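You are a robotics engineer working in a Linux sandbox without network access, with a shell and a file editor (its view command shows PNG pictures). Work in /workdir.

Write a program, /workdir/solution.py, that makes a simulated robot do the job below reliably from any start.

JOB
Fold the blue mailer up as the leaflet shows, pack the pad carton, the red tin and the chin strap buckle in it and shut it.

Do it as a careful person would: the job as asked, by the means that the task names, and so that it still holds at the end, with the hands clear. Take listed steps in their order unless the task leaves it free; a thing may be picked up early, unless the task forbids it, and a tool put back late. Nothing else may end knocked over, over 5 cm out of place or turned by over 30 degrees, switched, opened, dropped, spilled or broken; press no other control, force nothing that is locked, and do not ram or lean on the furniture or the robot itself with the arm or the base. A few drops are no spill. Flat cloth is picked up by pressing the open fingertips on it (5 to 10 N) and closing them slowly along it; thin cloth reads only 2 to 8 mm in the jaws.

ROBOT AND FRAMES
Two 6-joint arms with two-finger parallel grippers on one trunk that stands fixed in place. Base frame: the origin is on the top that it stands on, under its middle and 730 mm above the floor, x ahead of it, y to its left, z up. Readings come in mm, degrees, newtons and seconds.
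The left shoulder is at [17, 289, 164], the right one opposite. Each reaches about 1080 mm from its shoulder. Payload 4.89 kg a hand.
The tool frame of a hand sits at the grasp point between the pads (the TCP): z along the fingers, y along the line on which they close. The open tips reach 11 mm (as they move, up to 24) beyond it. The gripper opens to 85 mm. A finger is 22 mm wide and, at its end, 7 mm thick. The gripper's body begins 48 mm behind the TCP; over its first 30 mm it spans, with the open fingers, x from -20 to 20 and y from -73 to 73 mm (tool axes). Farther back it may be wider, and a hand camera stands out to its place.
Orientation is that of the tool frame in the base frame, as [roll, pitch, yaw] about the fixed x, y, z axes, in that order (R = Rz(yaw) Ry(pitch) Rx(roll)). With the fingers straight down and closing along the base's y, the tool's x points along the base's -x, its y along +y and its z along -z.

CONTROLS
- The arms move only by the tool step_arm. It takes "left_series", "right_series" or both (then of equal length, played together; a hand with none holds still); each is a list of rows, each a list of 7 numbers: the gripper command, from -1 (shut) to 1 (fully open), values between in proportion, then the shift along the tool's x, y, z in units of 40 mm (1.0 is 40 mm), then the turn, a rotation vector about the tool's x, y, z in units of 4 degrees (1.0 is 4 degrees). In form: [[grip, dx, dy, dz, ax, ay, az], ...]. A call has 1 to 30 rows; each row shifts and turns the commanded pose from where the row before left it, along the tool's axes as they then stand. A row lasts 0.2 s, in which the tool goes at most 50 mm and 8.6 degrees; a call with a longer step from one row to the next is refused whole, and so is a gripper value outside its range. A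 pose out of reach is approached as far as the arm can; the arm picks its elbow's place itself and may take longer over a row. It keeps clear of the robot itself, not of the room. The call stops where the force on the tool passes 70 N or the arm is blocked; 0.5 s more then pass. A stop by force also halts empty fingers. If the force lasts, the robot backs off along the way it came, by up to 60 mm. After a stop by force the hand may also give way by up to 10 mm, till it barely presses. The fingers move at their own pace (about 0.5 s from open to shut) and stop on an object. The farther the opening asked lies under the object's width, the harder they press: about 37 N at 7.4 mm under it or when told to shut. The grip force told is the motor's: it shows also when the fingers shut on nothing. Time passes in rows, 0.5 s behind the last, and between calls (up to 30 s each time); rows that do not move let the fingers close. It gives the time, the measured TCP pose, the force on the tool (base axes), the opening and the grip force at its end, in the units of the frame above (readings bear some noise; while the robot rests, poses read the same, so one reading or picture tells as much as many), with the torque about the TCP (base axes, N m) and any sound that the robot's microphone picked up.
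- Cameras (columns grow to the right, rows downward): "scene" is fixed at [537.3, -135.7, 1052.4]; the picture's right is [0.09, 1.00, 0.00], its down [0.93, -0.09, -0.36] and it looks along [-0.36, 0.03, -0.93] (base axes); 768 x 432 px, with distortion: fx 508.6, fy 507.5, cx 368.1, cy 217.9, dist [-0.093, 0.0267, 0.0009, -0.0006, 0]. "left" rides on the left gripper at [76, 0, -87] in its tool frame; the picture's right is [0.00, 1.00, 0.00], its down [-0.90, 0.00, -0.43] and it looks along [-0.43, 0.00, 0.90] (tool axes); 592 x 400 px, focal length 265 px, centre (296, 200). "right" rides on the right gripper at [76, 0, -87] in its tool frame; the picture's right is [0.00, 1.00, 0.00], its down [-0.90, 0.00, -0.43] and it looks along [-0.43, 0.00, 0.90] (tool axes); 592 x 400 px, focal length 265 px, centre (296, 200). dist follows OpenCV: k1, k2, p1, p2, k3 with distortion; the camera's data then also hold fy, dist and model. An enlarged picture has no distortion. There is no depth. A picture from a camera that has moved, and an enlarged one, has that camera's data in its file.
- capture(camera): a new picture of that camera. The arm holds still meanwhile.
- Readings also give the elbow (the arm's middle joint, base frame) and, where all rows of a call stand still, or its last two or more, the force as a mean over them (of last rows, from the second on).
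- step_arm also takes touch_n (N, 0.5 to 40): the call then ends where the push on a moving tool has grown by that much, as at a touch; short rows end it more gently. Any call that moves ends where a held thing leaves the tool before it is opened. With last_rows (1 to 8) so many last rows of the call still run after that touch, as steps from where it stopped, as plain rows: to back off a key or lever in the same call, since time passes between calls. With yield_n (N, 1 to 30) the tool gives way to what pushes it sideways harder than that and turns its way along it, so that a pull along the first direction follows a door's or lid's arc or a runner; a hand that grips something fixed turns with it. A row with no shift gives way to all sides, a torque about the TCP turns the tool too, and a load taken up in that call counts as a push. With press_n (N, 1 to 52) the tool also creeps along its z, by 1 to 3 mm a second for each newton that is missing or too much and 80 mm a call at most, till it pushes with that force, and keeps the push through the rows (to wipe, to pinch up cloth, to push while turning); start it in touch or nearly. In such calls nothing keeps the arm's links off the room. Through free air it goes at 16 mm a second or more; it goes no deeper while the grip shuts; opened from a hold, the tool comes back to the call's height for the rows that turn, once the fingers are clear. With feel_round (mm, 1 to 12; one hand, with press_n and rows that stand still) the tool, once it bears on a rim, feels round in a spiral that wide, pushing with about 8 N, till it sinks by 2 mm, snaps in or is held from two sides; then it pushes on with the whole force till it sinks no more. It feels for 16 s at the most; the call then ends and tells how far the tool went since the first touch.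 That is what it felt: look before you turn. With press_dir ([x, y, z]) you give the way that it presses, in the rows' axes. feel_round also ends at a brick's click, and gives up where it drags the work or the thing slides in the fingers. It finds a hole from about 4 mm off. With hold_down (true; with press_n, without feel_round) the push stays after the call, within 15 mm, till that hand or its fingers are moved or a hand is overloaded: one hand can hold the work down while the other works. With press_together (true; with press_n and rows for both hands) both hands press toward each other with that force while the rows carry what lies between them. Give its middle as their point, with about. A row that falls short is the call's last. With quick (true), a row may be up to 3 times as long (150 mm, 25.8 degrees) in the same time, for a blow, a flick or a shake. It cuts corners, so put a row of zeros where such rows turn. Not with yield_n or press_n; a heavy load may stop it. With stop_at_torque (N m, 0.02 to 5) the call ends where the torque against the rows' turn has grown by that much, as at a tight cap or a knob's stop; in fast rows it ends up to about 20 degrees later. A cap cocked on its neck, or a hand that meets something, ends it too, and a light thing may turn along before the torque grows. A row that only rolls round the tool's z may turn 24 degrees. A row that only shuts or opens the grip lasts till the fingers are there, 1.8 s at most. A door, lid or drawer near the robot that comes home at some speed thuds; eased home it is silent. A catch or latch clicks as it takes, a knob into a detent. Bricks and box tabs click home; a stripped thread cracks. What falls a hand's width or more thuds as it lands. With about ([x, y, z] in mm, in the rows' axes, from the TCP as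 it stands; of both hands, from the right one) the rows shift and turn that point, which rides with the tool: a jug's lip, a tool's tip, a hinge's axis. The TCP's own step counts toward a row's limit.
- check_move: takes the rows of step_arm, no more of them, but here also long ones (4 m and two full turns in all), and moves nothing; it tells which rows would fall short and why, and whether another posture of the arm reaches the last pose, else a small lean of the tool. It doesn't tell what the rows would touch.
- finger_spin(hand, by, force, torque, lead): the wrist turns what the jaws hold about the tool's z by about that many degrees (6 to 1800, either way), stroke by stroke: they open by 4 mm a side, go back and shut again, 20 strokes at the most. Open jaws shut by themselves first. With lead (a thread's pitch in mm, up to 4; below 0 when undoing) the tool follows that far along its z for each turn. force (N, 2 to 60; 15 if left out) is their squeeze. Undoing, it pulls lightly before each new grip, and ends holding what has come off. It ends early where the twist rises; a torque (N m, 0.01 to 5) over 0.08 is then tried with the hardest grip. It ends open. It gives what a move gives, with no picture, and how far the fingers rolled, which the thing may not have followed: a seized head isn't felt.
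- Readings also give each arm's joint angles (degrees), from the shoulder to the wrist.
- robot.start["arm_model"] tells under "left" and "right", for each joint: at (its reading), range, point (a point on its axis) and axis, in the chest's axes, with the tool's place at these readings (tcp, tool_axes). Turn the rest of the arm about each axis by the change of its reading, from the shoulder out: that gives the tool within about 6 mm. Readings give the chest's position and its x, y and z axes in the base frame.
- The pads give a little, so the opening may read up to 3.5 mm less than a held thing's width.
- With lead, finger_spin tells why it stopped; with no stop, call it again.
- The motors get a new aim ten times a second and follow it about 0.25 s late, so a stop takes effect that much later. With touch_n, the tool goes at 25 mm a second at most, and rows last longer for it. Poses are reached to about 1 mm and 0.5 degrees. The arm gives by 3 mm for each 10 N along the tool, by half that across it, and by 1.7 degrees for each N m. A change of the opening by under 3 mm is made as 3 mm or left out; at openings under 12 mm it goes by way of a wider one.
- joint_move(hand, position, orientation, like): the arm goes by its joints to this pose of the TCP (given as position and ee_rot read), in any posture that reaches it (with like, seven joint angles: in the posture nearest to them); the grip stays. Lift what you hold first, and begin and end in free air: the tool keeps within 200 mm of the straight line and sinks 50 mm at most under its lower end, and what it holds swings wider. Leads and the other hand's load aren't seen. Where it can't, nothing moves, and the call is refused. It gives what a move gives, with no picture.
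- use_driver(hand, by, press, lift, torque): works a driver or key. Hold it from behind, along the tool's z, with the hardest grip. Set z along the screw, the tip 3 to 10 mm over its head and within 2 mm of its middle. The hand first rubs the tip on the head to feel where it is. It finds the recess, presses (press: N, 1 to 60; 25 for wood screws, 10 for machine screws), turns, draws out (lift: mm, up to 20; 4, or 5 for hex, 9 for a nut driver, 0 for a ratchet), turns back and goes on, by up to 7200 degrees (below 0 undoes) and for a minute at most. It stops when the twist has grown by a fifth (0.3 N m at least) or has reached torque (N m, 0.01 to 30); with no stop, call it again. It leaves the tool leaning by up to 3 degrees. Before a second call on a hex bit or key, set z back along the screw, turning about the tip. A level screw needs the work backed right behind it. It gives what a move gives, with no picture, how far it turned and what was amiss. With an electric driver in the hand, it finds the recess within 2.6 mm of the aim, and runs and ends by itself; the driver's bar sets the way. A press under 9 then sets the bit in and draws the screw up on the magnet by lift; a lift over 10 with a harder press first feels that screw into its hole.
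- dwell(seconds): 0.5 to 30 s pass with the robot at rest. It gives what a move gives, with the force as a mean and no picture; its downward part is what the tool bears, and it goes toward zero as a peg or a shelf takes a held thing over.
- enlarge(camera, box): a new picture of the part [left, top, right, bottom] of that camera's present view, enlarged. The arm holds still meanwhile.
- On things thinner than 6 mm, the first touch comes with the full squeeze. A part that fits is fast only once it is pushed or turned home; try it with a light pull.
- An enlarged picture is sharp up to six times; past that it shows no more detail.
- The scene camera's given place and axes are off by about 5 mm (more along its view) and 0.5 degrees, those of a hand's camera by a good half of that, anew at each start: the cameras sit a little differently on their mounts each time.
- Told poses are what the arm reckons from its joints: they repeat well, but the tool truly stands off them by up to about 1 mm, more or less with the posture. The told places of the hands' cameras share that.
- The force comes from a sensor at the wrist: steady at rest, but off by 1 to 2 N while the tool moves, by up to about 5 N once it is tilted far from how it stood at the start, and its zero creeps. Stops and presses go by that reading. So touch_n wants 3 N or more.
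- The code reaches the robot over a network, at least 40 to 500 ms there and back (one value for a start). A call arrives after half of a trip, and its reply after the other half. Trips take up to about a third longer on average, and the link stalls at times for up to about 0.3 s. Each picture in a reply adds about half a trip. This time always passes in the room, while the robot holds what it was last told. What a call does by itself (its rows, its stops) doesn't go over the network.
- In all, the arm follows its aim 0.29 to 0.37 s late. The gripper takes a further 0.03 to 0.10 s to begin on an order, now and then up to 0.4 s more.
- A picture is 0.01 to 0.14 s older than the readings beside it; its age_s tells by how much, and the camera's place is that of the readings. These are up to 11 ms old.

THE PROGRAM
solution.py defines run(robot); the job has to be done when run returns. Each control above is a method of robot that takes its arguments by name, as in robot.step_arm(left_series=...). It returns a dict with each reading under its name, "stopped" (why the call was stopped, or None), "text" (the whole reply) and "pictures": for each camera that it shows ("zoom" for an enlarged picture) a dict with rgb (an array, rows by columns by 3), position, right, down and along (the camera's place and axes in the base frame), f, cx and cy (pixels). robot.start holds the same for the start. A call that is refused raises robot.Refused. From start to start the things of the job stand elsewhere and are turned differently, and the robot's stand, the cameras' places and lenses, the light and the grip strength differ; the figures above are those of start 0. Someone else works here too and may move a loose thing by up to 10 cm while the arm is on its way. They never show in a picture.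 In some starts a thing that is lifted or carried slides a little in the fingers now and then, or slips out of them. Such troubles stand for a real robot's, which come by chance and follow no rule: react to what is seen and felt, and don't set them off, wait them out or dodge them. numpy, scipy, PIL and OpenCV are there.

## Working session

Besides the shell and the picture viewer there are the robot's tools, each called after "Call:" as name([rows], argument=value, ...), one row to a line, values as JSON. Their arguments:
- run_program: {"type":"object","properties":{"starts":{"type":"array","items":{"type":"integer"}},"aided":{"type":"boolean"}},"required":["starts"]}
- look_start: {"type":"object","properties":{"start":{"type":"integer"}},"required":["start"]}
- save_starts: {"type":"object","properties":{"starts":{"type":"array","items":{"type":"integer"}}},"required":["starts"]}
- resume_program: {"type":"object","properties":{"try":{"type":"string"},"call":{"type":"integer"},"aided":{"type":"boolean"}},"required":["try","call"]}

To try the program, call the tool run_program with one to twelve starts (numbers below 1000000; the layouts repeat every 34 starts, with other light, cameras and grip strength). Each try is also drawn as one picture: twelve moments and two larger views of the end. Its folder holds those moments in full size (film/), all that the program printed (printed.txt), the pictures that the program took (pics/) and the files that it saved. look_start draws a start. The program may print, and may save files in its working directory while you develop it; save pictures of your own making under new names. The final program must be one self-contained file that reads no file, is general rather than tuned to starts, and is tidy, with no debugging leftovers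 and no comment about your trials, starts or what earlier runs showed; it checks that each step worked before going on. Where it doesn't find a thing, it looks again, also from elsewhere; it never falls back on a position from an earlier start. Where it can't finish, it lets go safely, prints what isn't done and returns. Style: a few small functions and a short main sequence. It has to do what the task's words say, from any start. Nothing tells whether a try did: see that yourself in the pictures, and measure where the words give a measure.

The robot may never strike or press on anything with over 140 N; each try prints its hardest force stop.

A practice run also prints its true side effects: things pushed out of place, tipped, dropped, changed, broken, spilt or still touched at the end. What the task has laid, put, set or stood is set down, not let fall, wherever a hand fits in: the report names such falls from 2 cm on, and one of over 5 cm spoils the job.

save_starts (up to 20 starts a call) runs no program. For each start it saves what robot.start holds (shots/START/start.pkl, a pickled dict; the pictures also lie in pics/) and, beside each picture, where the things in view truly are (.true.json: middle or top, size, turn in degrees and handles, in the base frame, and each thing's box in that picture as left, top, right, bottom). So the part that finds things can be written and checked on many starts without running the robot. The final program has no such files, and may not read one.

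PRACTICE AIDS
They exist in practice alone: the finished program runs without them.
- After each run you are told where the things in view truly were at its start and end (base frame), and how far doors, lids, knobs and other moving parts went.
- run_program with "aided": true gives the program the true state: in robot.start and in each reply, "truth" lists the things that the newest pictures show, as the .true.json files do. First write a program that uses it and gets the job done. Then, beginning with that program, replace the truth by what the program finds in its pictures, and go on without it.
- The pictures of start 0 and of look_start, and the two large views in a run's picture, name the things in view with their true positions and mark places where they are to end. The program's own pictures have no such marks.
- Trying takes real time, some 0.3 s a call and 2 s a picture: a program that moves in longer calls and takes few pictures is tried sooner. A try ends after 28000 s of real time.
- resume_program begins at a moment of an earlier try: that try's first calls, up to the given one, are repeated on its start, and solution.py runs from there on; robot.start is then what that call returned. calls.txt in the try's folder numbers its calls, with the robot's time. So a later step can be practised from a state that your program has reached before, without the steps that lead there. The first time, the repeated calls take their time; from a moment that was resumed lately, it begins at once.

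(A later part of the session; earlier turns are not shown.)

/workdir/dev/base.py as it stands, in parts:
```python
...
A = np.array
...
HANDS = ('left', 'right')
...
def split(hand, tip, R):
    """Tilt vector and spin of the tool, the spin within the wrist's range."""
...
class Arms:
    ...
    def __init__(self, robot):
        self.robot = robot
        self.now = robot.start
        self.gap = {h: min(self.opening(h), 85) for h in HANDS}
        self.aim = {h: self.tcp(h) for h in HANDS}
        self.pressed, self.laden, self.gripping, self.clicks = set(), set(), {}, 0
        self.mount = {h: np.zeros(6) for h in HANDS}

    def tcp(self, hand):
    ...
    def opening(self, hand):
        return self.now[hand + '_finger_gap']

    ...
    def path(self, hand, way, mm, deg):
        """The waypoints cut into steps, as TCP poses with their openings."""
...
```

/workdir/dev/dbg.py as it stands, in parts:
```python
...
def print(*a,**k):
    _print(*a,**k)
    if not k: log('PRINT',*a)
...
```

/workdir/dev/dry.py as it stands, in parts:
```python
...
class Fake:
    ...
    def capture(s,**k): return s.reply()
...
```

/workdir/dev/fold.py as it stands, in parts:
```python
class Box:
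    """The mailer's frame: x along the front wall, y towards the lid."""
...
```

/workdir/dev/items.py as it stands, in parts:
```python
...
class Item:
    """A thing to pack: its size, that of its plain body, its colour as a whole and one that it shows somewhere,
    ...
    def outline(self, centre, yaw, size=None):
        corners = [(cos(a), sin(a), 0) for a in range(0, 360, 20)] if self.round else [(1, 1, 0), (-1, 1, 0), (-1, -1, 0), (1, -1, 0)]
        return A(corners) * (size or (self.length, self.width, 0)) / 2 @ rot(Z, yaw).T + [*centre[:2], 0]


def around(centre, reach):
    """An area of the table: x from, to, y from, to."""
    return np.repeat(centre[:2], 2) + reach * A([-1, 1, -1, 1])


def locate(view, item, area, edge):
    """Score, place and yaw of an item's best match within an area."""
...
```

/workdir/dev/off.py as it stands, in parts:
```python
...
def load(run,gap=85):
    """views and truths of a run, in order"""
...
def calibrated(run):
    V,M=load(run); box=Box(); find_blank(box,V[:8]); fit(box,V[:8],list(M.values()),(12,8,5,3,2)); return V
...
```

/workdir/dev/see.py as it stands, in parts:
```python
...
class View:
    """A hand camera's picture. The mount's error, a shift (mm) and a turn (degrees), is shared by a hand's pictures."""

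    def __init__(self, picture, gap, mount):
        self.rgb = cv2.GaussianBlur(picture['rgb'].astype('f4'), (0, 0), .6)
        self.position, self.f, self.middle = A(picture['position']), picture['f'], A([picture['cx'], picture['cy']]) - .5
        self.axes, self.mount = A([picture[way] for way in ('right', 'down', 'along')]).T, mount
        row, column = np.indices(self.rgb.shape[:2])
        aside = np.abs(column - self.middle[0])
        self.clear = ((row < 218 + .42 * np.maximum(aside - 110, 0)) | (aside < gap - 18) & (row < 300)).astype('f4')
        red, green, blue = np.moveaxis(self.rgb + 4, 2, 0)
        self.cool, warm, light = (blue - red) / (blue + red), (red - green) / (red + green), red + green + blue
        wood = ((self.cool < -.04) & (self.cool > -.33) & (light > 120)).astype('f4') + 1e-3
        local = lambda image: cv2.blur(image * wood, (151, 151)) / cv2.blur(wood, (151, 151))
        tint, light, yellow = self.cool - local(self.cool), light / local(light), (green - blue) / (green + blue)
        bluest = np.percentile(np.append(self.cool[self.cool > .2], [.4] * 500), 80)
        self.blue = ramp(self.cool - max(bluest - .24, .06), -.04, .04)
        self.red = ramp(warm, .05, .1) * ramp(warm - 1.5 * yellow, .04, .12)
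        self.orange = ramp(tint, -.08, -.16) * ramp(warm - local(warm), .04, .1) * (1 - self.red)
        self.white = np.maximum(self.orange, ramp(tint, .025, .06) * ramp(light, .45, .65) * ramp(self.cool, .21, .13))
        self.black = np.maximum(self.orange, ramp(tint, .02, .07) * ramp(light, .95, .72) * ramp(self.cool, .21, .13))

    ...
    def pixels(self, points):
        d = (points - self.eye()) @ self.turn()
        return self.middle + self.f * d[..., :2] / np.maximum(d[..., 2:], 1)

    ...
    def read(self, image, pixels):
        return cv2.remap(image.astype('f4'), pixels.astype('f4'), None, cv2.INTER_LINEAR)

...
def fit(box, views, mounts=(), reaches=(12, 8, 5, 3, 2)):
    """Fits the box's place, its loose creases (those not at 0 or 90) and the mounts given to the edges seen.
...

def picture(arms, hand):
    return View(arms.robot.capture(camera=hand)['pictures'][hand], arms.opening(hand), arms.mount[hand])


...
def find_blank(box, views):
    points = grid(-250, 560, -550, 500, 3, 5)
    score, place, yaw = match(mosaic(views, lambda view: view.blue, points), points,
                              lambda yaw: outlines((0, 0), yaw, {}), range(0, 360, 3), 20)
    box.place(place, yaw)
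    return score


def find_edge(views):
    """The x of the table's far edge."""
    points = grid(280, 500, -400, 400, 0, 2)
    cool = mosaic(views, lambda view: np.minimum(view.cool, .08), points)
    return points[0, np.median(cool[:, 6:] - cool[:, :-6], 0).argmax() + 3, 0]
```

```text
truly, parts that move: vice screw bar turns from 0 (shut) to 200 (open) degrees: -0 at the start, -0 to -0 on the way, -0 at the end; blue mailer left front ear turns from 90 (shut) to 0 (open) degrees: -0 at the start, -23.7 to 144 on the way, 89.5 at the end; blue mailer left inner wall turns from 90 (shut) to 0 (open) degrees: 0 at the start, 0 to 107.9 on the way, 91.6 at the end; blue mailer left wall top turns from 90 (shut) to 0 (open) degrees: 0 at the start, -0.7 to 99.4 on the way, 87.8 at the end; blue mailer left outer wall turns from 90 (shut) to 0 (open) degrees: -0 at the start, -0 to 90.4 on the way, 89.6 at the end; blue mailer right inner wall turns from 90 (shut) to 0 (open) degrees: 0 at the start, 0 to 109 on the way, 91.2 at the end; blue mailer front wall turns from 90 (shut) to 0 (open) degrees: 0 at the start, 0 to 145 on the way, 89.1 at the end; blue mailer back wall turns from 90 (shut) to 0 (open) degrees: -0 at the start, -0.6 to 148.3 on the way, 89.4 at the end
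Interrupted: injected
Interrupted: the pad carton is nowhere to be seen
Interrupted: injected
Interrupted: stopped in row 6 (left hand): the arm was blocked (forearm on something outside); the commanded pose is now the measured one
Drawing the left hand back: stopped in row 5 (left hand): the arm was blocked; the commanded pose is now the measured one
Drawing the left hand back: stopped in row 6 (left hand): the arm was blocked (forearm on something outside); the commanded pose is now the measured one
Interrupted: injected
Interrupted: injected
Interrupted: injected
Interrupted: the chin strap buckle is out of reach
Interrupted: the chin strap buckle is out of reach
Interrupted: the chin strap buckle is out of reach
Stopped: end of test. Not done: folding a wing, folding the tuck, folding a wing, shutting the lid, pressing the lid home

start 12: the program ran to its end; ended at 1533 s after 599 calls; force stops 0; side effects: spares pads was dropped, not set down; spares tin was dropped, not set down; spares buckle was dropped, not set down; pad carton was let fall 10 cm into its place; red tin was let fall 10 cm into its place; chin strap buckle was let fall 9 cm into its place; picture: runs/096_start12/film.png
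truly, at the start (base frame, mm): blue mailer middle [210.0, 54.0, 2.0], turned 118.0 degrees; pad carton middle [127.0, -237.0, 9.0], turned -128.0 degrees; blue mailer inside top [207.0, 52.0, 3.0], turned 118.0 degrees; red tin middle [213.0, 283.0, 9.0], turned 141.0 degrees; chin strap buckle middle [37.0, 292.0, 8.0], turned -39.0 degrees; vice jaw middle [380.0, 553.0, 240.0], slid to -0.0 (shut 0.0, open 80.0); vice screw bar middle [380.0, 478.0, 216.0], turned to -0.0 degrees (shut 0.0, open 200.0); blue mailer left front ear middle [340.0, -8.0, 2.0], turned to -0.0 degrees (shut 90.0, open 0.0); blue mailer left inner wall middle [300.0, -118.0, 2.0], turned to 0.0 degrees (shut 90.0, open 0.0); blue mailer left wall top middle [284.0, -88.0, 2.0], turned to 0.0 degrees (shut 90.0, open 0.0); blue mailer front wall middle [288.0, 95.0, 2.0], turned to 0.0 degrees (shut 90.0, open 0.0); blue mailer left outer wall middle [268.0, -57.0, 2.0], turned to -0.0 degrees (shut 90.0, open 0.0); left finishing bench drawer middle [671.0, 746.0, 48.0], slid to 0.0 (shut 0.0, open 415.0)
truly, at the end (base frame, mm): blue mailer middle [276.0, -60.0, 2.0], turned -73.0 degrees; pad carton middle [320.0, -196.0, 9.0], turned -165.0 degrees; blue mailer inside top [280.0, -59.0, 3.0], turned -73.0 degrees; red tin middle [266.0, -5.0, 12.0], turned -52.0 degrees; chin strap buckle middle [245.0, 57.0, 8.0], turned -163.0 degrees; vice screw bar middle [380.0, 478.0, 216.0], turned to -0.0 degrees (shut 0.0, open 200.0); blue mailer right lid wing middle [363.0, -144.0, 120.0], turned to -0.3 degrees (shut 90.0, open 0.0); vice jaw middle [380.0, 553.0, 240.0], slid to -0.0 (shut 0.0, open 80.0); blue mailer right wall top middle [302.0, -147.0, 65.0], turned to 87.4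 degrees (shut 90.0, open 0.0); blue mailer tuck flap middle [334.0, -43.0, 202.0], turned to -0.0 degrees (shut 90.0, open 0.0); blue mailer right outer wall middle [303.0, -150.0, 33.0], turned to 89.6 degrees (shut 90.0, open 0.0); blue mailer right inner wall middle [301.0, -143.0, 34.0], turned to 92.0 degrees (shut 90.0, open 0.0); blue mailer left lid wing middle [301.0, 57.0, 120.0], turned to 0.0 degrees (shut 90.0, open 0.0); blue mailer lid middle [332.0, -43.0, 119.0], turned to -0.9 degrees (shut 90.0, open 0.0); blue mailer back wall middle [330.0, -44.0, 33.0], turned to 89.3 degrees (shut 90.0, open 0.0); blue mailer front wall middle [221.0, -77.0, 33.0], turned to 89.0 degrees (shut 90.0, open 0.0)
truly, parts that move: vice jaw slides from 0 (shut) to 80 (open) mm: -0 at the start, -0 to -0 on the way, -0 at the end; vice screw bar turns from 0 (shut) to 200 (open) degrees: -0 at the start, -0 to -0 on the way, -0 at the end; blue mailer left front ear turns from 90 (shut) to 0 (open) degrees: -0 at the start, -22.4 to 146.2 on the way, 89.5 at the end; blue mailer left inner wall turns from 90 (shut) to 0 (open) degrees: 0 at the start, 0 to 109.8 on the way, 91.3 at the end; blue mailer left wall top turns from 90 (shut) to 0 (open) degrees: 0 at the start, -0.7 to 99.6 on the way, 88 at the end; blue mailer front wall turns from 90 (shut) to 0 (open) degrees: 0 at the start, 0 to 144.6 on the way, 89 at the end; blue mailer left outer wall turns from 90 (shut) to 0 (open) degrees: -0 at the start, -0 to 90.4 on the way, 89.6 at the end; left finishing bench drawer slides from 0 (shut) to 415 (open) mm: 0 at the start, 0 to 0 on the way, 0 at the end
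Interrupted: injected
Interrupted: injected
Interrupted: the pad carton is nowhere to be seen
Interrupted: injected
Interrupted: injected
Interrupted: the chin strap buckle is out of reach
Interrupted: the chin strap buckle is out of reach
Stopped: end of test. Not done: folding a wing, folding the tuck, folding a wing, shutting the lid, pressing the lid home
```

```bash
cd /workdir && cut -c1-130 runs/096_start1/log.txt | head -40; for n in 0 2 3 4 5 6 7 8 9 10 12; do echo "-- $n"; grep -E "DROP|GAVE|PACKED" runs/096_start$n/log.txt | sed -E 's/chin strap //; s/pad //; s/red //; s/\.0//g; s/u0 -?[0-9]+ //; s/is nowhere to be seen/NOWHERE/; s/the (carton|tin|buckle) //' | cut -c1-110; done
```

```text
== finding the things
survey 0.7079207920792079 1616 [194.3 -32.8   0. ] 74.71807383161061 [-1.4 -2.7  0.4 -0.4 -0.1 -0. ] [-1.  -1.4 -5.1  0.2  0.2  0.
  find pad carton 0.55 [327 120] 71.5
  find red tin 0.83 [192 348] 0
  find chin strap buckle 0.7 [279 377] 140.5
== clearing the way
hold pad carton [327.  120.    0.  251.5  15. ] 48 [ 55.  220.    0.  251.5  15. ]
  find pad carton 0.12 [366  81] 92.5
#27 LOOK r t=65 mv 0.9 0.70/311 err [-0.6 0.3] -0.3 | M[194.0 -33.0 2.0] 75.0 tilt 0 
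  find pad carton 0.51 [316 119] 86.5
hold pad carton [316.  119.    0.  266.5  15. ] 48 [ 95.  240.    0.  296.5  15. ]
  find pad carton 0.15 [367  75] 92.5
#54 LOOK r t=131 mv 0.2 0.70/313 err [-0.8 0.5] -0.3 | M[194.0 -33.0 2.0] 75.0 tilt 0 
  find pad carton 0.52 [316 121] 85.0
hold pad carton [316. 121.   0. 265.  15.] 48 [ 55. 220.   0. 265.  15.]
  find pad carton 0.15 [367  77] 92.5
#81 LOOK r t=196 mv 0.1 0.69/314 err [-0.8 0.4] -0.3 | M[194.0 -33.0 2.0] 75.0 tilt 0 
  find pad carton 0.56 [328 120] 74.5
hold pad carton [328.  120.    0.  254.5  15. ] 48 [ 55.  220.    0.  254.5  15. ]
  find pad carton 0.12 [366  80] 92.5
#108 LOOK r t=261 mv 0.3 0.70/314 err [-0.6 0.5] -0.3 | M[194.0 -33.0 2.0] 75.0 tilt 0 
  find pad carton 0.52 [315 117] 91.0
hold pad carton [315. 117.   0. 271.  25.] 48 [115. 260.   0. 271.  25.]
  find pad carton 0.16 [367  41] 88.0
#135 LOOK r t=328 mv 0.2 0.69/313 err [-0.8 0.5] -0.3 | M[194.0 -33.0 2.0] 75.0 tilt 0 
  find pad carton 0.56 [328 119] 74.5
hold pad carton [328.  119.    0.  254.5  25. ] 48 [135.  260.    0.  284.5  25. ]
  find pad carton 0.15 [367  44] 91.0
#162 LOOK r t=393 mv 0.5 0.70/309 err [-0.5 0.2] -0.3 | M[194.0 -33.0 2.0] 75.0 tilt 0 
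  find pad carton 0.56 [328 120] 74.5
hold pad carton [328.  120.    0.  254.5  25. ] 48 [135.  260.    0.  284.5  25. ]
  find pad carton 0.15 [367  45] 91.0
#189 LOOK r t=458 mv 0.6 0.69/310 err [-0.9 0.5] -0.3 | M[194.0 -33.0 2.0] 75.0 tilt 0 
  find pad carton 0.52 [316 118] 88.0
hold pad carton [316. 118.   0. 268.  25.] 48 [115. 260.   0. 268.  25.]
  find pad carton 0.16 [367  41] 91.0
#216 LOOK r t=525 mv 0.2 0.71/313 err [-0.8 0.5] -0.3 | M[194.0 -33.0 2.0] 75.0 tilt 0 
  find pad carton 0.51 [316 118] 88.0
hold pad carton [316. 118.   0. 268.  35.] 48 [115. 260.   0. 268.  35.]
  find pad carton 0.14 [382  25] 10.0
-- 0
DROP #257 carton at [151.4 11.1 9] yaw 99 tilt 180 z [0, 17]
GAVE UP NOWHERE pad carton at [152.1 10.3 9] yaw 99 tilt 180 z [0, 17]
DROP #383 tin at [-126.7 -2.2 9] yaw -127 tilt 180 z [0, 17]
DROP #433 tin at [-53.8 0.7 12] yaw 48 tilt 0 z [3, 20]
PACKED tin at [-53.8 0.9 12] yaw 48 tilt 0 z [3, 20]
DROP #482 buckle at [-200.5 -25.6 8] yaw -5 tilt 180 z [0, 16]
DROP #516 buckle at [-116.8 1.4 8] yaw -90 tilt 180 z [0, 16]
GAVE UP buckle at [-116.5 0.9 8] yaw -90 tilt 180 z [0, 16]
-- 2
DROP #242 carton at [89.1 5.4 75] yaw 90 tilt 0 z [66, 83]
PACKED carton at [90 4.6 75] yaw 90 tilt 0 z [66, 83]
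DROP #277 tin at [-116.8 1.7 9] yaw -41 tilt 0 z [0, 17]
DROP #361 tin at [-146.1 -8.1 9] yaw 52 tilt 180 z [0, 17]
DROP #395 tin at [-150.7 8 9] yaw -7 tilt 0 z [0, 17]
PACKED tin at [-25.7 22.6 12] yaw 95 tilt 0 z [3, 20]
DROP #463 buckle at [-116.4 3 8] yaw -88 tilt 0 z [0, 16]
GAVE UP buckle at [-115.6 2.6 8] yaw -88 tilt 0 z [0, 16]
-- 3
DROP #259 carton at [146.4 2.8 9] yaw -82 tilt 180 z [0, 17]
GAVE UP NOWHERE pad carton at [145.3 3.8 9] yaw -82 tilt 180 z [0, 17]
DROP #383 tin at [-58.7 1.6 12] yaw -114 tilt 180 z [3, 20]
PACKED tin at [-58.7 1.2 12] yaw -114 tilt 180 z [3, 20]
DROP #464 buckle at [-117 -6.7 8] yaw 76 tilt 0 z [0, 16]
GAVE UP buckle at [-121.9 -6 8] yaw 84 tilt 0 z [0, 16]
-- 4
DROP #228 carton at [140.8 2.3 9] yaw 87 tilt 180 z [0, 17]
GAVE UP NOWHERE pad carton at [141.1 1.5 9] yaw 87 tilt 180 z [0, 17]
DROP #352 tin at [-179.6 -6.9 9] yaw 102 tilt 180 z [0, 17]
DROP #386 tin at [-123.2 8.6 9] yaw -112 tilt 180 z [0, 17]
GAVE UP tin at [-208.8 5.8 9] yaw -143 tilt 180 z [0, 17]
GAVE UP buckle at [-224.4 -32.2 8] yaw -30 tilt 0 z [0, 16]
-- 5
DROP #274 carton at [38.8 6.2 12] yaw 91 tilt 180 z [3, 20]
GAVE UP NOWHERE pad carton at [38.7 6 12] yaw 91 tilt 180 z [3, 20]
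DROP #400 tin at [-40.6 0.6 12] yaw -93 tilt 180 z [3, 20]
PACKED tin at [-40.4 0.5 12] yaw -93 tilt 180 z [3, 20]
DROP #451 buckle at [-119.6 -28.1 8] yaw 107 tilt 0 z [0, 16]
GAVE UP buckle at [-117.5 -28.2 8] yaw 105 tilt 0 z [0, 16]
-- 6
DROP #259 carton at [111.3 1.4 25] yaw -89 tilt 67 z [0, 51]
GAVE UP carton at [113.1 -0 25] yaw -89 tilt 67 z [0, 51]
DROP #373 tin at [-119.1 -1.5 9] yaw -114 tilt 0 z [0, 17]
GAVE UP tin at [-117.2 -13.2 9] yaw -106 tilt 0 z [0, 17]
DROP #527 buckle at [-253.1 -15.5 8] yaw -33 tilt 0 z [0, 16]
DROP #561 buckle at [-170.3 -29.1 8] yaw -154 tilt 180 z [0, 16]
DROP #595 buckle at [-121.8 40.4 16] yaw -94 tilt 159 z [-3, 36]
GAVE UP buckle at [-121.7 40.3 16] yaw -94 tilt 159 z [-3, 36]
-- 7
DROP #257 carton at [40.8 4.6 12] yaw 90 tilt 180 z [3, 20]
GAVE UP NOWHERE pad carton at [40 5.2 12] yaw 90 tilt 180 z [3, 20]
DROP #381 tin at [-117.1 -7.1 9] yaw 54 tilt 0 z [0, 17]
GAVE UP tin at [-208.6 15.1 9] yaw 33 tilt 0 z [0, 17]
DROP #472 buckle at [-135.8 4.4 8] yaw 80 tilt 180 z [0, 16]
GAVE UP buckle at [-219.5 -36.3 8] yaw -3 tilt 180 z [0, 16]
-- 8
DROP #256 carton at [135 -10.3 9] yaw -91 tilt 0 z [0, 17]
GAVE UP carton at [134.6 -9.1 9] yaw -91 tilt 0 z [0, 17]
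DROP #409 tin at [-42.5 -1.4 12] yaw -136 tilt 180 z [3, 20]
PACKED tin at [-42.6 -1.3 12] yaw -136 tilt 180 z [3, 20]
DROP #460 buckle at [-123.4 0.8 8] yaw 88 tilt 0 z [0, 16]
DROP #537 buckle at [-111.3 2.4 18] yaw 91 tilt 53 z [-2, 37]
GAVE UP buckle at [-111.4 2.5 18] yaw 90 tilt 53 z [-2, 37]
-- 9
DROP #241 carton at [148 -18.9 9] yaw 92 tilt 180 z [0, 17]
GAVE UP NOWHERE pad carton at [147.5 -19 9] yaw 92 tilt 180 z [0, 17]
DROP #367 tin at [-122.7 -1.7 9] yaw -4 tilt 0 z [0, 17]
DROP #449 tin at [-150.8 -2.1 9] yaw -7 tilt 180 z [0, 17]
GAVE UP tin at [-152.8 62.8 9] yaw -8 tilt 180 z [0, 17]
DROP #497 buckle at [-120.7 -21.6 8] yaw -90 tilt 0 z [0, 16]
DROP #558 buckle at [-86.1 -0 11] yaw -88 tilt 0 z [3, 19]
PACKED buckle at [-51.5 -6.5 11] yaw -99 tilt 0 z [3, 19]
-- 10
DROP #229 carton at [151.6 5.8 9] yaw 92 tilt 180 z [0, 17]
GAVE UP NOWHERE pad carton at [151.6 5.7 9] yaw 92 tilt 180 z [0, 17]
DROP #369 tin at [-124.1 -2.4 9] yaw 93 tilt 0 z [0, 17]
DROP #452 tin at [-150.1 5.2 9] yaw -108 tilt 180 z [0, 17]
DROP #486 tin at [-147 -5.8 9] yaw -151 tilt 0 z [0, 17]
GAVE UP tin at [-147.6 -5.6 9] yaw -151 tilt 0 z [0, 17]
DROP #535 buckle at [-108.8 4.1 18] yaw 90 tilt 122 z [-2, 38]
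GAVE UP buckle at [-110.7 4.8 18] yaw 90 tilt 122 z [-2, 38]
-- 12
DROP #246 carton at [132.1 2.8 9] yaw 88 tilt 0 z [0, 17]
DROP #348 carton at [142.3 2.1 9] yaw -92 tilt 180 z [0, 17]
GAVE UP NOWHERE pad carton at [142.6 2.2 9] yaw -92 tilt 180 z [0, 17]
DROP #472 tin at [-55.9 6.7 12] yaw 21 tilt 180 z [3, 20]
PACKED tin at [-55.6 6.5 12] yaw 21 tilt 180 z [3, 20]
DROP #531 buckle at [-121.1 4.7 8] yaw -90 tilt 0 z [0, 16]
GAVE UP buckle at [-121.5 5 8] yaw -90 tilt 0 z [0, 16]
```

```bash
cd /workdir && ls runs/096_start1/pics | head -24 | tr '\n' ' '; cat dev/off.py | head -40; python3 - <<'E'
import cv2,glob,numpy as np
fs=sorted(glob.glob('runs/096_start1/pics/*.png'))[:8]
ims=[cv2.resize(cv2.imread(f),None,fx=.68,fy=.68,interpolation=cv2.INTER_AREA) for f in fs]
cv2.imwrite('tmp/v.png',np.vstack([np.hstack(ims[:4]),np.hstack(ims[4:])]))
E
```

```text
000_left.json 000_left.png 000_right.json 000_right.png 000_scene.json 000_scene.png 004_left.json 004_left.png 006_left.json 006_left.png 009_left.json 009_left.png 011_left.json 011_left.png 014_right.json 014_right.png 016_right.json 016_right.png 019_right.json 019_right.png 021_right.json 021_right.png 028_left.json 028_left.png """offline helpers: from off import *"""
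import sys,json,glob,os,time
exec(''.join(open(f'/workdir/dev/{f}.py').read() for f in('base','model','see','items','fold','lid')))
np.set_printoptions(suppress=True,precision=2,linewidth=200)
def load(run,gap=85):
    """views and truths of a run, in order"""
    run=glob.glob(f'/workdir/runs/{run}*')[0]; M={h:np.zeros(6) for h in HANDS}; V=[]
    TT=[json.loads(l) for l in open(run+'/truth.txt')] if os.path.exists(run+'/truth.txt') else []
    fs=[f for f in sorted(glob.glob(run+'/pics/*.png'),key=lambda f:int(os.path.basename(f).split('_')[0])) if '000_' not in f and('left' in f or 'right' in f)]
    for i,f in enumerate(fs):
        p=json.load(open(f[:-4]+'.json')); p['rgb']=cv2.imread(f)[:,:,::-1]; h='left' if 'left' in f else 'right'
        v=View(p,gap,M[h]); v.file=f; v.hand=h; v.T={t['name']:t for t in TT[i][1]} if len(TT)==len(fs) else {}; V.append(v)
    return V,M
def draw(view,box,s=1):
    im=cv2.resize(cv2.imread(view.file),None,fx=s,fy=s,interpolation=cv2.INTER_CUBIC)
    n,px,out=visible_rim(view,box); o=rim_offsets(view,px,out,3)
    for p,d in zip(px,o): cv2.circle(im,np.round(((p+.5)*s-.5)*16).astype(int).tolist(),int(16*1.2),(0,0,255) if not np.isfinite(d) else (0,255,0) if abs(d)<1.2 else (0,255,255),-1,cv2.LINE_AA,4)
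    cv2.putText(im,os.path.basename(view.file)[:-4],(3,16),0,.55,(0,0,255),2)
    return im
def sheet(ims,cols=3):
    ims=list(ims)
    while len(ims)%cols: ims.append(ims[0]*0)
    cv2.imwrite('/workdir/tmp/a.png',np.vstack([np.hstack(ims[i:i+cols]) for i in range(0,len(ims),cols)]))
NAMES={'front wall':'front','back wall':'back','lid':'lid','tuck flap':'tuck'}
for sd,w in((-1,'left'),(1,'right')):
    NAMES.update({f'{w} {a}':(b,sd) for a,b in(('front ear',)*2,('back ear',)*2,('outer wall','outer'),('wall top','ridge'),('inner wall','inner'),('lid wing','wing'))})
def truebox(V,k):
    """true box in view k, with the angles last seen"""
    b=Box()
    for v in V[:k+1]:
        for n,t in v.T.items():
            if n=='blue mailer': b.place(t['centre'],t['yaw'])
            elif n[12:] in NAMES and n.startswith('blue'): b.angles[NAMES[n[12:]]]=t['now']
    return b
def calibrated(run):
    V,M=load(run); box=Box(); find_blank(box,V[:8]); fit(box,V[:8],list(M.values()),(12,8,5,3,2)); return V
def idx(V,call): return [int(os.path.basename(v.file).split('_')[0]) for v in V].index(call)Traceback (most recent call last):
  File "<stdin>", line 4, in <module>
    return _nx.concatenate(arrs, 1, dtype=dtype, casting=casting)
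           ~~~~~~~~~~~~~~~^^^^^^^^^^^^^^^^^^^^^^^^^^^^^^^^^^^^^^^
ValueError: all the input array dimensions except for the concatenation axis must match exactly, but along dimension 0, the array at index 0 has size 272 and the array at index 2 has size 294
```

View /workdir/tmp/v.png

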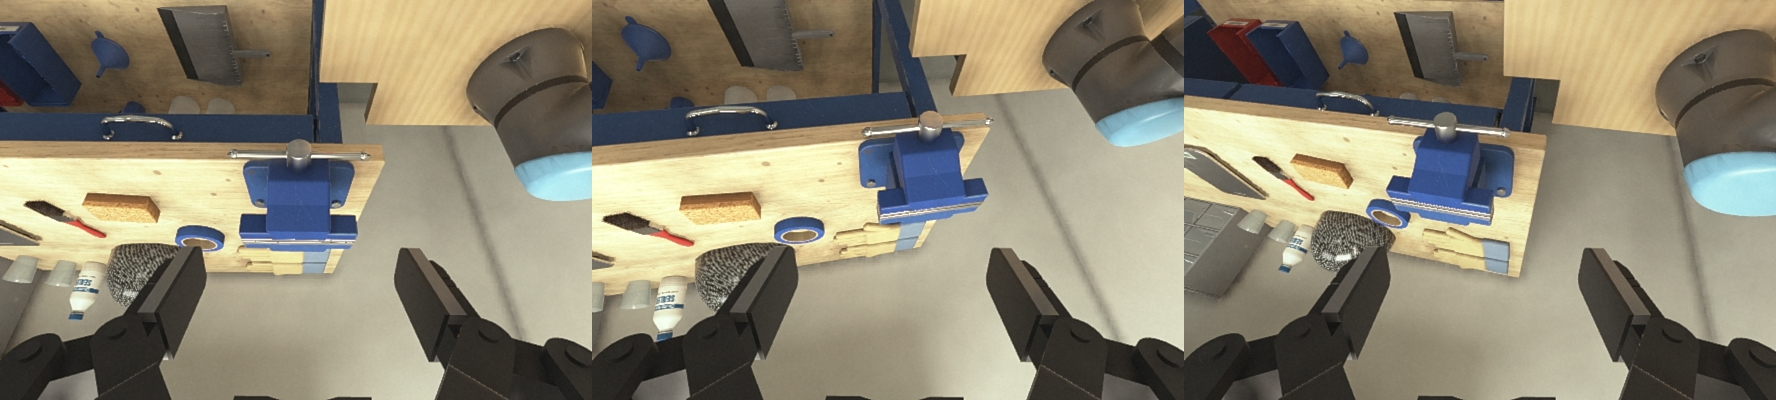

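```bash
cd /workdir/dev && python3 - <<'E'
from off import *
V=calibrated('096_start1/')
it=Item('pad carton', 80, 48, (80, 48, 17), 'white', 'orange')
print(find_edge(V[:8]))
ims=[]
for v in V[:8]:
    s,c,y=locate(v,it,(-30,350,-530,530),350); s2=locate(v,it,around(A([13,-264]),25),350)
    print(os.path.basename(v.file),round(s,2),c,y,'| true',round(s2[0],2),s2[1])
    im=cv2.imread(v.file); cv2.polylines(im,[np.int32(v.pixels(it.outline(c,y)))],True,(0,0,255),1)
    ims.append(cv2.resize(im,None,fx=.68,fy=.68,interpolation=cv2.INTER_AREA))
cv2.imwrite('../tmp/v.png',np.vstack([np.hstack(ims[:4]),np.hstack(ims[4:])]))
E
```

```text
Traceback (most recent call last):
  File "<stdin>", line 2, in <module>
  File "/workdir/dev/off.py", line 36, in calibrated
    V,M=load(run); box=Box(); find_blank(box,V[:8]); fit(box,V[:8],list(M.values()),(12,8,5,3,2)); return V
                              ~~~~~~~~~~^^^^^^^^^^^
  File "<string>", line 515, in find_blank
  File "<string>", line 328, in match
AttributeError: 'float' object has no attribute 'astype'
```

View /workdir/tmp/v.png

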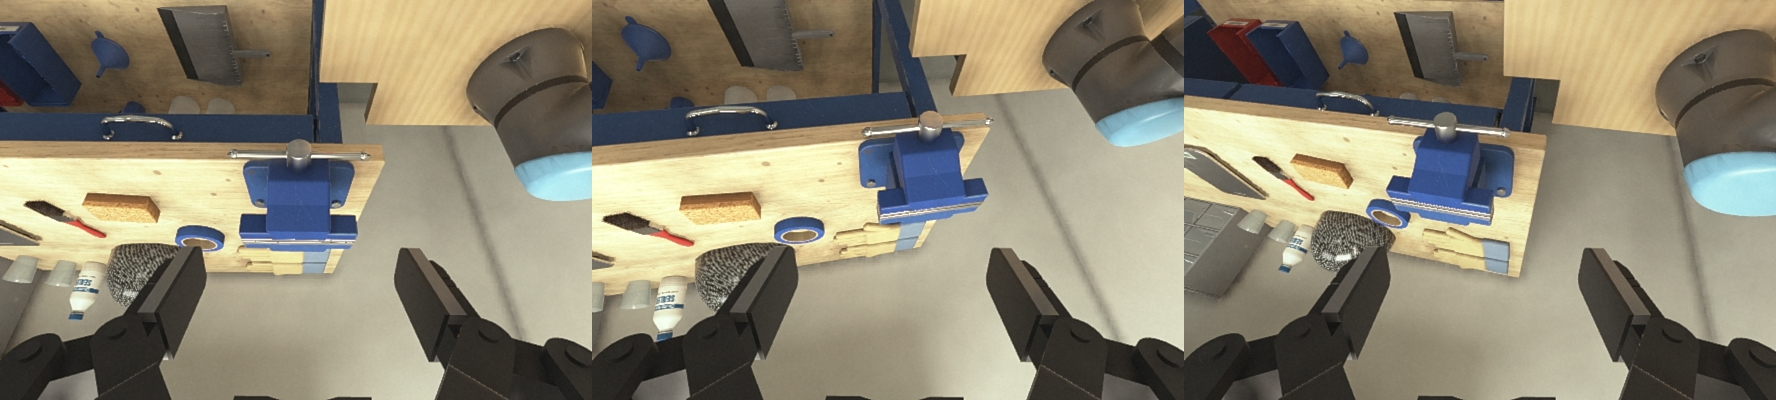

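```bash
cd /workdir/dev && sed -i "s#run=glob.glob(f'/workdir/runs/{run}\*')\[0\]#run=sorted(glob.glob(f'/workdir/runs/{run}*'))[0]#" off.py && python3 - <<'E'
from off import *
V=calibrated('096_start1')
it=Item('pad carton', 80, 48, (80, 48, 17), 'white', 'orange')
print(find_edge(V[:8]))
ims=[]
for v in V[:8]:
    s,c,y=locate(v,it,(-30,350,-530,530),350); s2=locate(v,it,around(A([13,-264]),25),350)
    print(v.file[-28:],round(s,2),c,y,'| true',round(s2[0],2),s2[1])
    im=cv2.imread(v.file); cv2.polylines(im,[np.int32(v.pixels(it.outline(c,y)))],True,(0,0,255),1)
    ims.append(cv2.resize(im,None,fx=.68,fy=.68,interpolation=cv2.INTER_AREA))
cv2.imwrite('../tmp/v.png',np.vstack([np.hstack(ims[:4]),np.hstack(ims[4:])]))
E
```

```text
350
096_start1/pics/004_left.png 0.15 [275 389] 115.0 | true -0.0 [-172 -449]
096_start1/pics/006_left.png 0.11 [361 156] 85.0 | true -0.0 [-172 -449]
096_start1/pics/009_left.png 0.21 [24  9] 88.0 | true -0.0 [-172 -449]
096_start1/pics/011_left.png 0.25 [20  6] 80.5 | true -0.0 [-172 -449]
96_start1/pics/014_right.png 0.25 [ 220 -227] 65.5 | true 0.07 [  -2 -305]
96_start1/pics/016_right.png 0.53 [315 111] 88.0 | true -0.0 [-172 -449]
96_start1/pics/019_right.png 0.5 [ 222 -228] 70.0 | true 0.11 [  41 -230]
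96_start1/pics/021_right.png 0.55 [327 120] 71.5 | true 0.21 [  48 -244]
```

View /workdir/tmp/v.png

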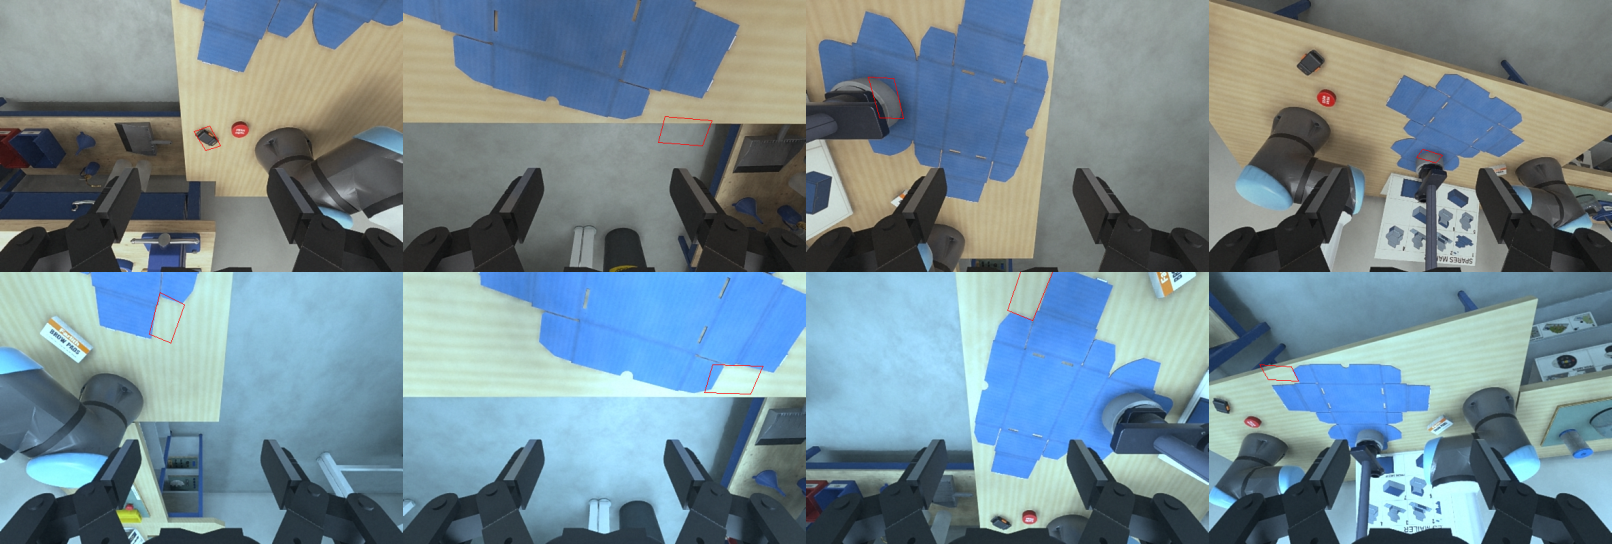

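```bash
cd /workdir/dev && cat > ../tmp/cast.py <<'E'
import glob,os,cv2,numpy as np,re,pickle
seen={}
for d in sorted(glob.glob('/workdir/runs/*_start*')):
    n=int(d.split('start')[1]); k=int(os.path.basename(d)[:3])
    fs=sorted([f for f in glob.glob(d+'/pics/*.png') if '000_' not in f],key=lambda f:int(os.path.basename(f).split('_')[0]))
    if k>=50 and len(fs)>8 and all('left' in f for f in fs[:4]) and all('right' in f for f in fs[4:8]) and int(os.path.basename(fs[7]).split('_')[0])<25: seen[n]=d,fs
R=[]
for n,(d,fs) in seen.items():
    for h,f in((0,fs[0]),(1,fs[4])):
        im=cv2.imread(f)[:218,:,::-1].reshape(-1,3).astype(float)+4; im=im[im.sum(1)>150]
        cool=(im[:,2]-im[:,0])/(im[:,2]+im[:,0]); w=np.median(im[cool<np.percentile(cool,20)],0)
        R.append((n,h,(w[2]-w[0])/(w[2]+w[0]),(w[0]-w[1])/(w[0]+w[1]),*w))
R=np.array(R); np.set_printoptions(suppress=True,precision=3,linewidth=200)
print(len(seen)); print(np.percentile(R[:,2:],[0,1,5,25,50,75,95,99,100],axis=0))
print(R[np.argsort(-R[:,2])[:8]]); print(R[np.argsort(R[:,2])[:5]])
pickle.dump(seen,open('/workdir/tmp/seen.pkl','wb'))
E
python3 ../tmp/cast.py; cat ../tmp/g1.py | head -20; nproc; df -h /workdir | tail -1
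```

```text
161
[[ -0.281  -0.077 147.    123.     90.   ]
 [ -0.253   0.009 152.42  135.    102.21 ]
 [ -0.235   0.032 164.    146.05  111.   ]
 [ -0.212   0.05  179.    157.    121.   ]
 [ -0.191   0.063 190.    167.    128.   ]
 [ -0.17    0.076 200.    178.    138.   ]
 [ -0.134   0.088 219.9   196.95  154.   ]
 [ -0.099   0.101 230.79  208.79  165.95 ]
 [  0.035   0.133 240.    213.    194.   ]]
[[  1.      1.      0.035  -0.077 181.    211.    194.   ]
 [452.      1.     -0.077  -0.007 210.    213.    180.   ]
 [271.      1.     -0.083   0.015 208.    202.    176.   ]
 [478.      1.     -0.097  -0.005 203.    205.    167.   ]
 [460.      1.     -0.106   0.02  177.    170.    143.   ]
 [437.      0.     -0.118   0.043 194.    178.    153.   ]
 [428.      1.     -0.12    0.01  200.    196.    157.   ]
 [110.      0.     -0.121   0.009 176.    173.    138.   ]]
[[412.      0.     -0.281   0.133 196.    150.    110.   ]
 [323.      1.     -0.269   0.11  217.    174.    125.   ]
 [221.      1.     -0.264   0.11  232.    186.    135.   ]
 [208.      0.     -0.254   0.092 178.    148.    106.   ]
 [404.      0.     -0.251   0.092 202.    168.    121.   ]]
import sys,json,glob,pickle; sys.path[:0]=['/workdir/dev']
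from kin import *
from base import *
LIM=A([[-170,170],[-95,112],[2,164],[-66,273],[-170,170],[-175,175]])
def margin(h,tip,R,gap=60,E=350):
    p=tip-R[:,2]*tip_length(gap); o=ik(h,p,R)
    if o is None: return -99,'reach'
    q,c=o; m=np.minimum(q-LIM[:,0],LIM[:,1]-q); m[4]=min(m[4],q[4]-15,165-q[4]); hc=handcaps(p,R)
    x=E+30; vice=[(A([x-85,428,216.]),A([x+85,428,216.]),10),(A([x,420,216.]),A([x,500,216.]),20),(A([x-50,510,240.]),A([x+50,510,240.]),35),(A([x-110,500,150.]),A([x+400,500,150.]),25)]
    s=1 if h=='right' else -1
    ob=[(A([60,420*s,0.]),A([60,420*s,230.]),70)]
    C=c+hc
    return min((m.min()*3,f'q{m.argmin()+1}'),(clear(c[:3],c[5:]+hc)[0]-15,'self'),(clear(C[2:],POLE)[0]-10,'pole'),(clear(C[2:],vice)[0]-10,'vice'),(clear(C[2:],ob)[0]-15,'otherbase'),(min(min(a[0],b[0])-r for a,b,r in C)-(E-700),'wall'))
def layouts():
    L={}
    for n in range(34):
        T={}
        for f in glob.glob(f'/workdir/shots/{n}/pics/*.true.json'):
            for t in json.load(open(f))['things']: T[t['name']]=t
        L[n]=T
2
/dev/vda        252G  6.4G   75G   8% /
```

```bash
cd /workdir/dev && python3 - <<'E'
p='see.py'; s=open(p).read()
s=s.replace('''    def __init__(self, picture, gap, mount):
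        self.rgb = cv2.GaussianBlur(picture['rgb'].astype('f4'), (0, 0), .6)
''','''    def __init__(self, picture, gap, mount, gain):
        self.rgb = cv2.GaussianBlur((picture['rgb'] * gain).astype('f4'), (0, 0), .6)
''')
s=s.replace('''def picture(arms, hand):
    return View(arms.robot.capture(camera=hand)['pictures'][hand], arms.opening(hand), arms.mount[hand])
''','''def white_balance(rgb):
    """The gains that give the table, the warmest large part of a picture, the colour of pale wood."""
    pixels = rgb[rgb.sum(2) > 140]
    cool = pixels[:, 2] / (pixels[:, 0] + 1.)
    gain = A([186, 163, 124]) / np.median(pixels[cool <= np.percentile(cool, 14)], 0)
    return gain / gain.mean()


def picture(arms, hand):
    taken = arms.robot.capture(camera=hand)['pictures'][hand]
    if hand not in arms.gain:
        arms.gain[hand] = white_balance(taken['rgb'])
    return View(taken, arms.opening(hand), arms.mount[hand], arms.gain[hand])
''')
open(p,'w').write(s)
p='base.py'; s=open(p).read()
s=s.replace("        self.mount = {h: np.zeros(6) for h in HANDS}\n","        self.mount, self.gain = {h: np.zeros(6) for h in HANDS}, {}\n")
open(p,'w').write(s)
p='off.py'; s=open(p).read()
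s=s.replace("def load(run,gap=85):","def load(run,gap=85,wb=True,n=None):").replace("V=[]\n","V=[]; G={}\n").replace("for i,f in enumerate(fs):","for i,f in enumerate(fs[:n]):")
s=s.replace("v=View(p,gap,M[h]);","G.setdefault(h,white_balance(p['rgb']) if wb else np.ones(3)); v=View(p,gap,M[h],G[h]); v.gain=G[h];")
s=s.replace("def calibrated(run):\n    V,M=load(run);","def calibrated(run,**k):\n    V,M=load(run,**k);")
open(p,'w').write(s)
E
cat > ../tmp/wb.py <<'E'
import sys; sys.path[:0]=['/workdir/dev']
from off import *
import pickle
cv2.setNumThreads(1)
seen=pickle.load(open('/workdir/tmp/seen.pkl','rb'))
def truth(n):
    T={}
    for f in glob.glob(f'/workdir/shots/{n%34}/pics/*.true.json'):
        for t in json.load(open(f))['things']: T[t['name']]=t
    return T
items=[Item('pad carton', 80, 48, (80, 48, 17), 'white', 'orange'),Item('red tin', 44, 44, (44, 44, 17), 'red', 'red'),Item('chin strap buckle', 67, 37, (62, 30, 13), 'black', 'orange')]
for n in map(int,sys.argv[1:]):
    T=truth(n); out=f'{n:4d}'
    for wb in (False,True):
        V,M=load(os.path.basename(seen[n][0]),wb=wb,n=8); box=Box(); find_blank(box,V); ag=fit(box,V,list(M.values())); e=find_edge(V)
        out+=f' | {ag.mean():.2f} {e:.0f}'
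        for it in items:
            F=sorted([locate(v,it,(-30,e,-530,530),e) for v in V],key=lambda f:-f[0]); c=A(T[it.name]['centre'][:2]) if it.name in T else F[0][1]
            good=max([f[0] for f in F if np.linalg.norm(f[1]-c)<15],default=0); bad=max([f[0] for f in F if np.linalg.norm(f[1]-c)>=15],default=0)
            out+=f'  {good:.2f}/{bad:.2f}'
    print(out,flush=True)
E
cd ..; time (python3 tmp/wb.py 1 452 271 478 460 437 428 110 0 2 3 4 > tmp/wb1.txt & python3 tmp/wb.py 412 323 221 208 404 5 6 7 8 9 10 12 > tmp/wb2.txt; wait); cat tmp/wb1.txt tmp/wb2.txt
```

```text
   1 | 0.71 350  0.00/0.55  0.83/0.04  0.70/0.52 | 0.76 348  0.60/0.29  0.82/0.04  0.70/0.25
 452 | 0.69 398  0.74/0.39  0.83/0.06  0.68/0.23 | 0.70 400  0.74/0.44  0.80/0.06  0.68/0.23
 271 | 0.74 398  0.63/0.21  0.85/0.05  0.69/0.23 | 0.75 398  0.65/0.22  0.81/0.05  0.67/0.25
 478 | 0.67 398  0.74/0.21  0.84/0.05  0.69/0.31 | 0.68 398  0.73/0.22  0.82/0.05  0.69/0.34
 460 | 0.69 352  0.72/0.26  0.85/0.06  0.68/0.23 | 0.69 352  0.74/0.26  0.79/0.05  0.68/0.23
 437 | 0.71 354  0.74/0.26  0.84/0.04  0.67/0.39 | 0.71 354  0.74/0.25  0.81/0.04  0.64/0.25
 428 | 0.70 352  0.78/0.21  0.82/0.05  0.70/0.23 | 0.71 352  0.77/0.22  0.83/0.05  0.66/0.23
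 110 | 0.71 398  0.75/0.37  0.81/0.04  0.72/0.32 | 0.72 398  0.75/0.35  0.82/0.04  0.71/0.32
   0 | 0.73 350  0.74/0.29  0.83/0.05  0.63/0.24 | 0.73 350  0.74/0.29  0.81/0.05  0.63/0.24
   2 | 0.70 402  0.76/0.22  0.80/0.05  0.55/0.29 | 0.70 402  0.76/0.22  0.78/0.05  0.55/0.29
   3 | 0.72 350  0.77/0.27  0.83/0.05  0.64/0.21 | 0.72 350  0.77/0.27  0.81/0.05  0.64/0.21
   4 | 0.72 398  0.69/0.41  0.82/0.04  0.66/0.21 | 0.72 398  0.69/0.41  0.80/0.04  0.66/0.22
 412 | 0.65 398  0.75/0.40  0.85/0.05  0.64/0.24 | 0.64 398  0.75/0.39  0.82/0.05  0.61/0.25
 323 | 0.75 398  0.75/0.30  0.81/0.04  0.65/0.30 | 0.72 398  0.76/0.21  0.80/0.04  0.66/0.28
 221 | 0.77 398  0.77/0.29  0.85/0.07  0.65/0.30 | 0.72 398  0.78/0.21  0.83/0.07  0.65/0.28
 208 | 0.71 396  0.74/0.39  0.81/0.05  0.60/0.22 | 0.69 396  0.74/0.40  0.82/0.05  0.63/0.22
 404 | 0.71 346  0.74/0.24  0.81/0.05  0.66/0.23 | 0.71 346  0.73/0.25  0.83/0.05  0.68/0.22
   5 | 0.69 350  0.79/0.41  0.75/0.06  0.59/0.24 | 0.68 350  0.79/0.38  0.75/0.05  0.61/0.24
   6 | 0.66 352  0.75/0.23  0.83/0.05  0.68/0.33 | 0.66 352  0.76/0.23  0.81/0.05  0.68/0.32
   7 | 0.75 346  0.77/0.34  0.82/0.05  0.69/0.37 | 0.75 346  0.77/0.38  0.83/0.05  0.66/0.34
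   8 | 0.72 398  0.74/0.33  0.84/0.05  0.71/0.32 | 0.73 398  0.75/0.33  0.82/0.05  0.71/0.33
   9 | 0.74 402  0.73/0.22  0.81/0.05  0.69/0.24 | 0.75 402  0.73/0.22  0.79/0.05  0.69/0.23
  10 | 0.70 400  0.79/0.38  0.78/0.06  0.63/0.21 | 0.70 400  0.79/0.37  0.79/0.06  0.63/0.22
  12 | 0.73 350  0.80/0.22  0.83/0.05  0.63/0.27 | 0.72 350  0.80/0.22  0.83/0.05  0.65/0.27
real	2m6.452s
user	4m7.571s
sys	0m0.467s
```

```bash
cd /workdir/dev && python3 - <<'E'
from off import *
ims=[]
for run,call in (('096_start0',257),('096_start5',274),('096_start6',259),('096_start2',242),('096_start8',537),('096_start6',595)):
    fs=sorted([f for f in glob.glob(f'/workdir/runs/{run}/pics/*right.png') if int(os.path.basename(f).split('_')[0])>call],key=lambda f:int(os.path.basename(f).split('_')[0]))
    im=cv2.imread(fs[0])[:300]; cv2.putText(im,fs[0][18:],(3,16),0,.5,(0,0,255),1); ims.append(im)
cv2.imwrite('../tmp/v.png',np.vstack([np.hstack(ims[:3]),np.hstack(ims[3:])]))
E
sed -n '/DROP #242/,/== packing the red/p' ../runs/096_start2/log.txt | cut -c1-140; sed -n '/DROP #256/,/== packing the red/p' ../runs/096_start8/log.txt | cut -c1-150 | head -20
```

```text
DROP #242 u0 68 pad carton at [89.1 5.4 75.0] yaw 90 tilt 0 z [66.0, 83.0]
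PRINT Interrupted: injected
#248 LOOK r t=614 mv 1.2 0.83/114 err [0.1 1.2] -0.2 | M[332.0 -60.0 2.0] -72.0 tilt 0 B=89 F=89 lT=89 lid=-1 rFE=90 rI=89 rO=90 rT=90
  find pad carton 0.53 [ 322 -128] 14.5
   in box at [ 62.8 -30.8] 86.69244404673964
PACKED pad carton at [90.0 4.6 75.0] yaw 90 tilt 0 z [66.0, 83.0]
== packing the red tin
DROP #256 u0 113 pad carton at [135.0 -10.3 9.0] yaw -91 tilt 0 z [0.0, 17.0]
PRINT Interrupted: injected
#262 LOOK r t=638 mv 1.0 0.93/116 err [-1.4 -1.3] -0.5 | M[322.0 -65.0 2.0] -73.0 tilt 0 B=89 lT=88 rFE=90 rI=92 rO=90 rT=87 rW=1
  find pad carton 0.72 [ 348 -196] 14.5
   in box at [132.2 -10.7] 87.96940668506568
hold pad carton [ 348.  -196.     0.   194.5   25. ] 48 [ 343.  -300.     0.    74.5   25. ]
  find pad carton 0.48 [ 346 -198] 17.5
  NOTE 285 right hand out of reach, approached as far as the arm can: row 1 (row 1: the arm would meet the robot's body; short by 11.0 mm and 2.0 degr
PRINT Interrupted: right hand out of reach, approached as far as the arm can: row 1 (row 1: the arm would meet the robot's body; short by 11.0 mm and 
  STOP 286 stopped in row 7 (right hand): the arm was blocked (upper arm on something outside); the commanded pose is now the measured one
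PRINT Drawing the right hand back: stopped in row 7 (right hand): the arm was blocked (upper arm on something outside); the commanded pose is now the 
  STOP 287 stopped in row 6 (right hand): the arm was blocked (upper arm on something outside); the commanded pose is now the measured one
PRINT Drawing the right hand back: stopped in row 6 (right hand): the arm was blocked (upper arm on something outside); the commanded pose is now the 
  STOP 288 stopped in row 6 (right hand): the arm was blocked (upper arm on something outside); the commanded pose is now the measured one
PRINT Drawing the right hand back: stopped in row 6 (right hand): the arm was blocked (upper arm on something outside); the commanded pose is now the 
  STOP 289 stopped in row 6 (right hand): the arm was blocked (upper arm on something outside); the commanded pose is now the measured one
PRINT Drawing the right hand back: stopped in row 6 (right hand): the arm was blocked (upper arm on something outside); the commanded pose is now the 
#292 LOOK r t=704 mv 0.6 0.92/118 err [-1.9 -1.0] -0.5 | M[322.0 -65.0 2.0] -73.0 tilt 0 B=89 F=89 lT=88 rI=92 rO=90 rT=87 rW=1
  find pad carton 0.72 [ 348 -196] 16.0
   in box at [132.6 -10.2] 89.48833610193469
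```

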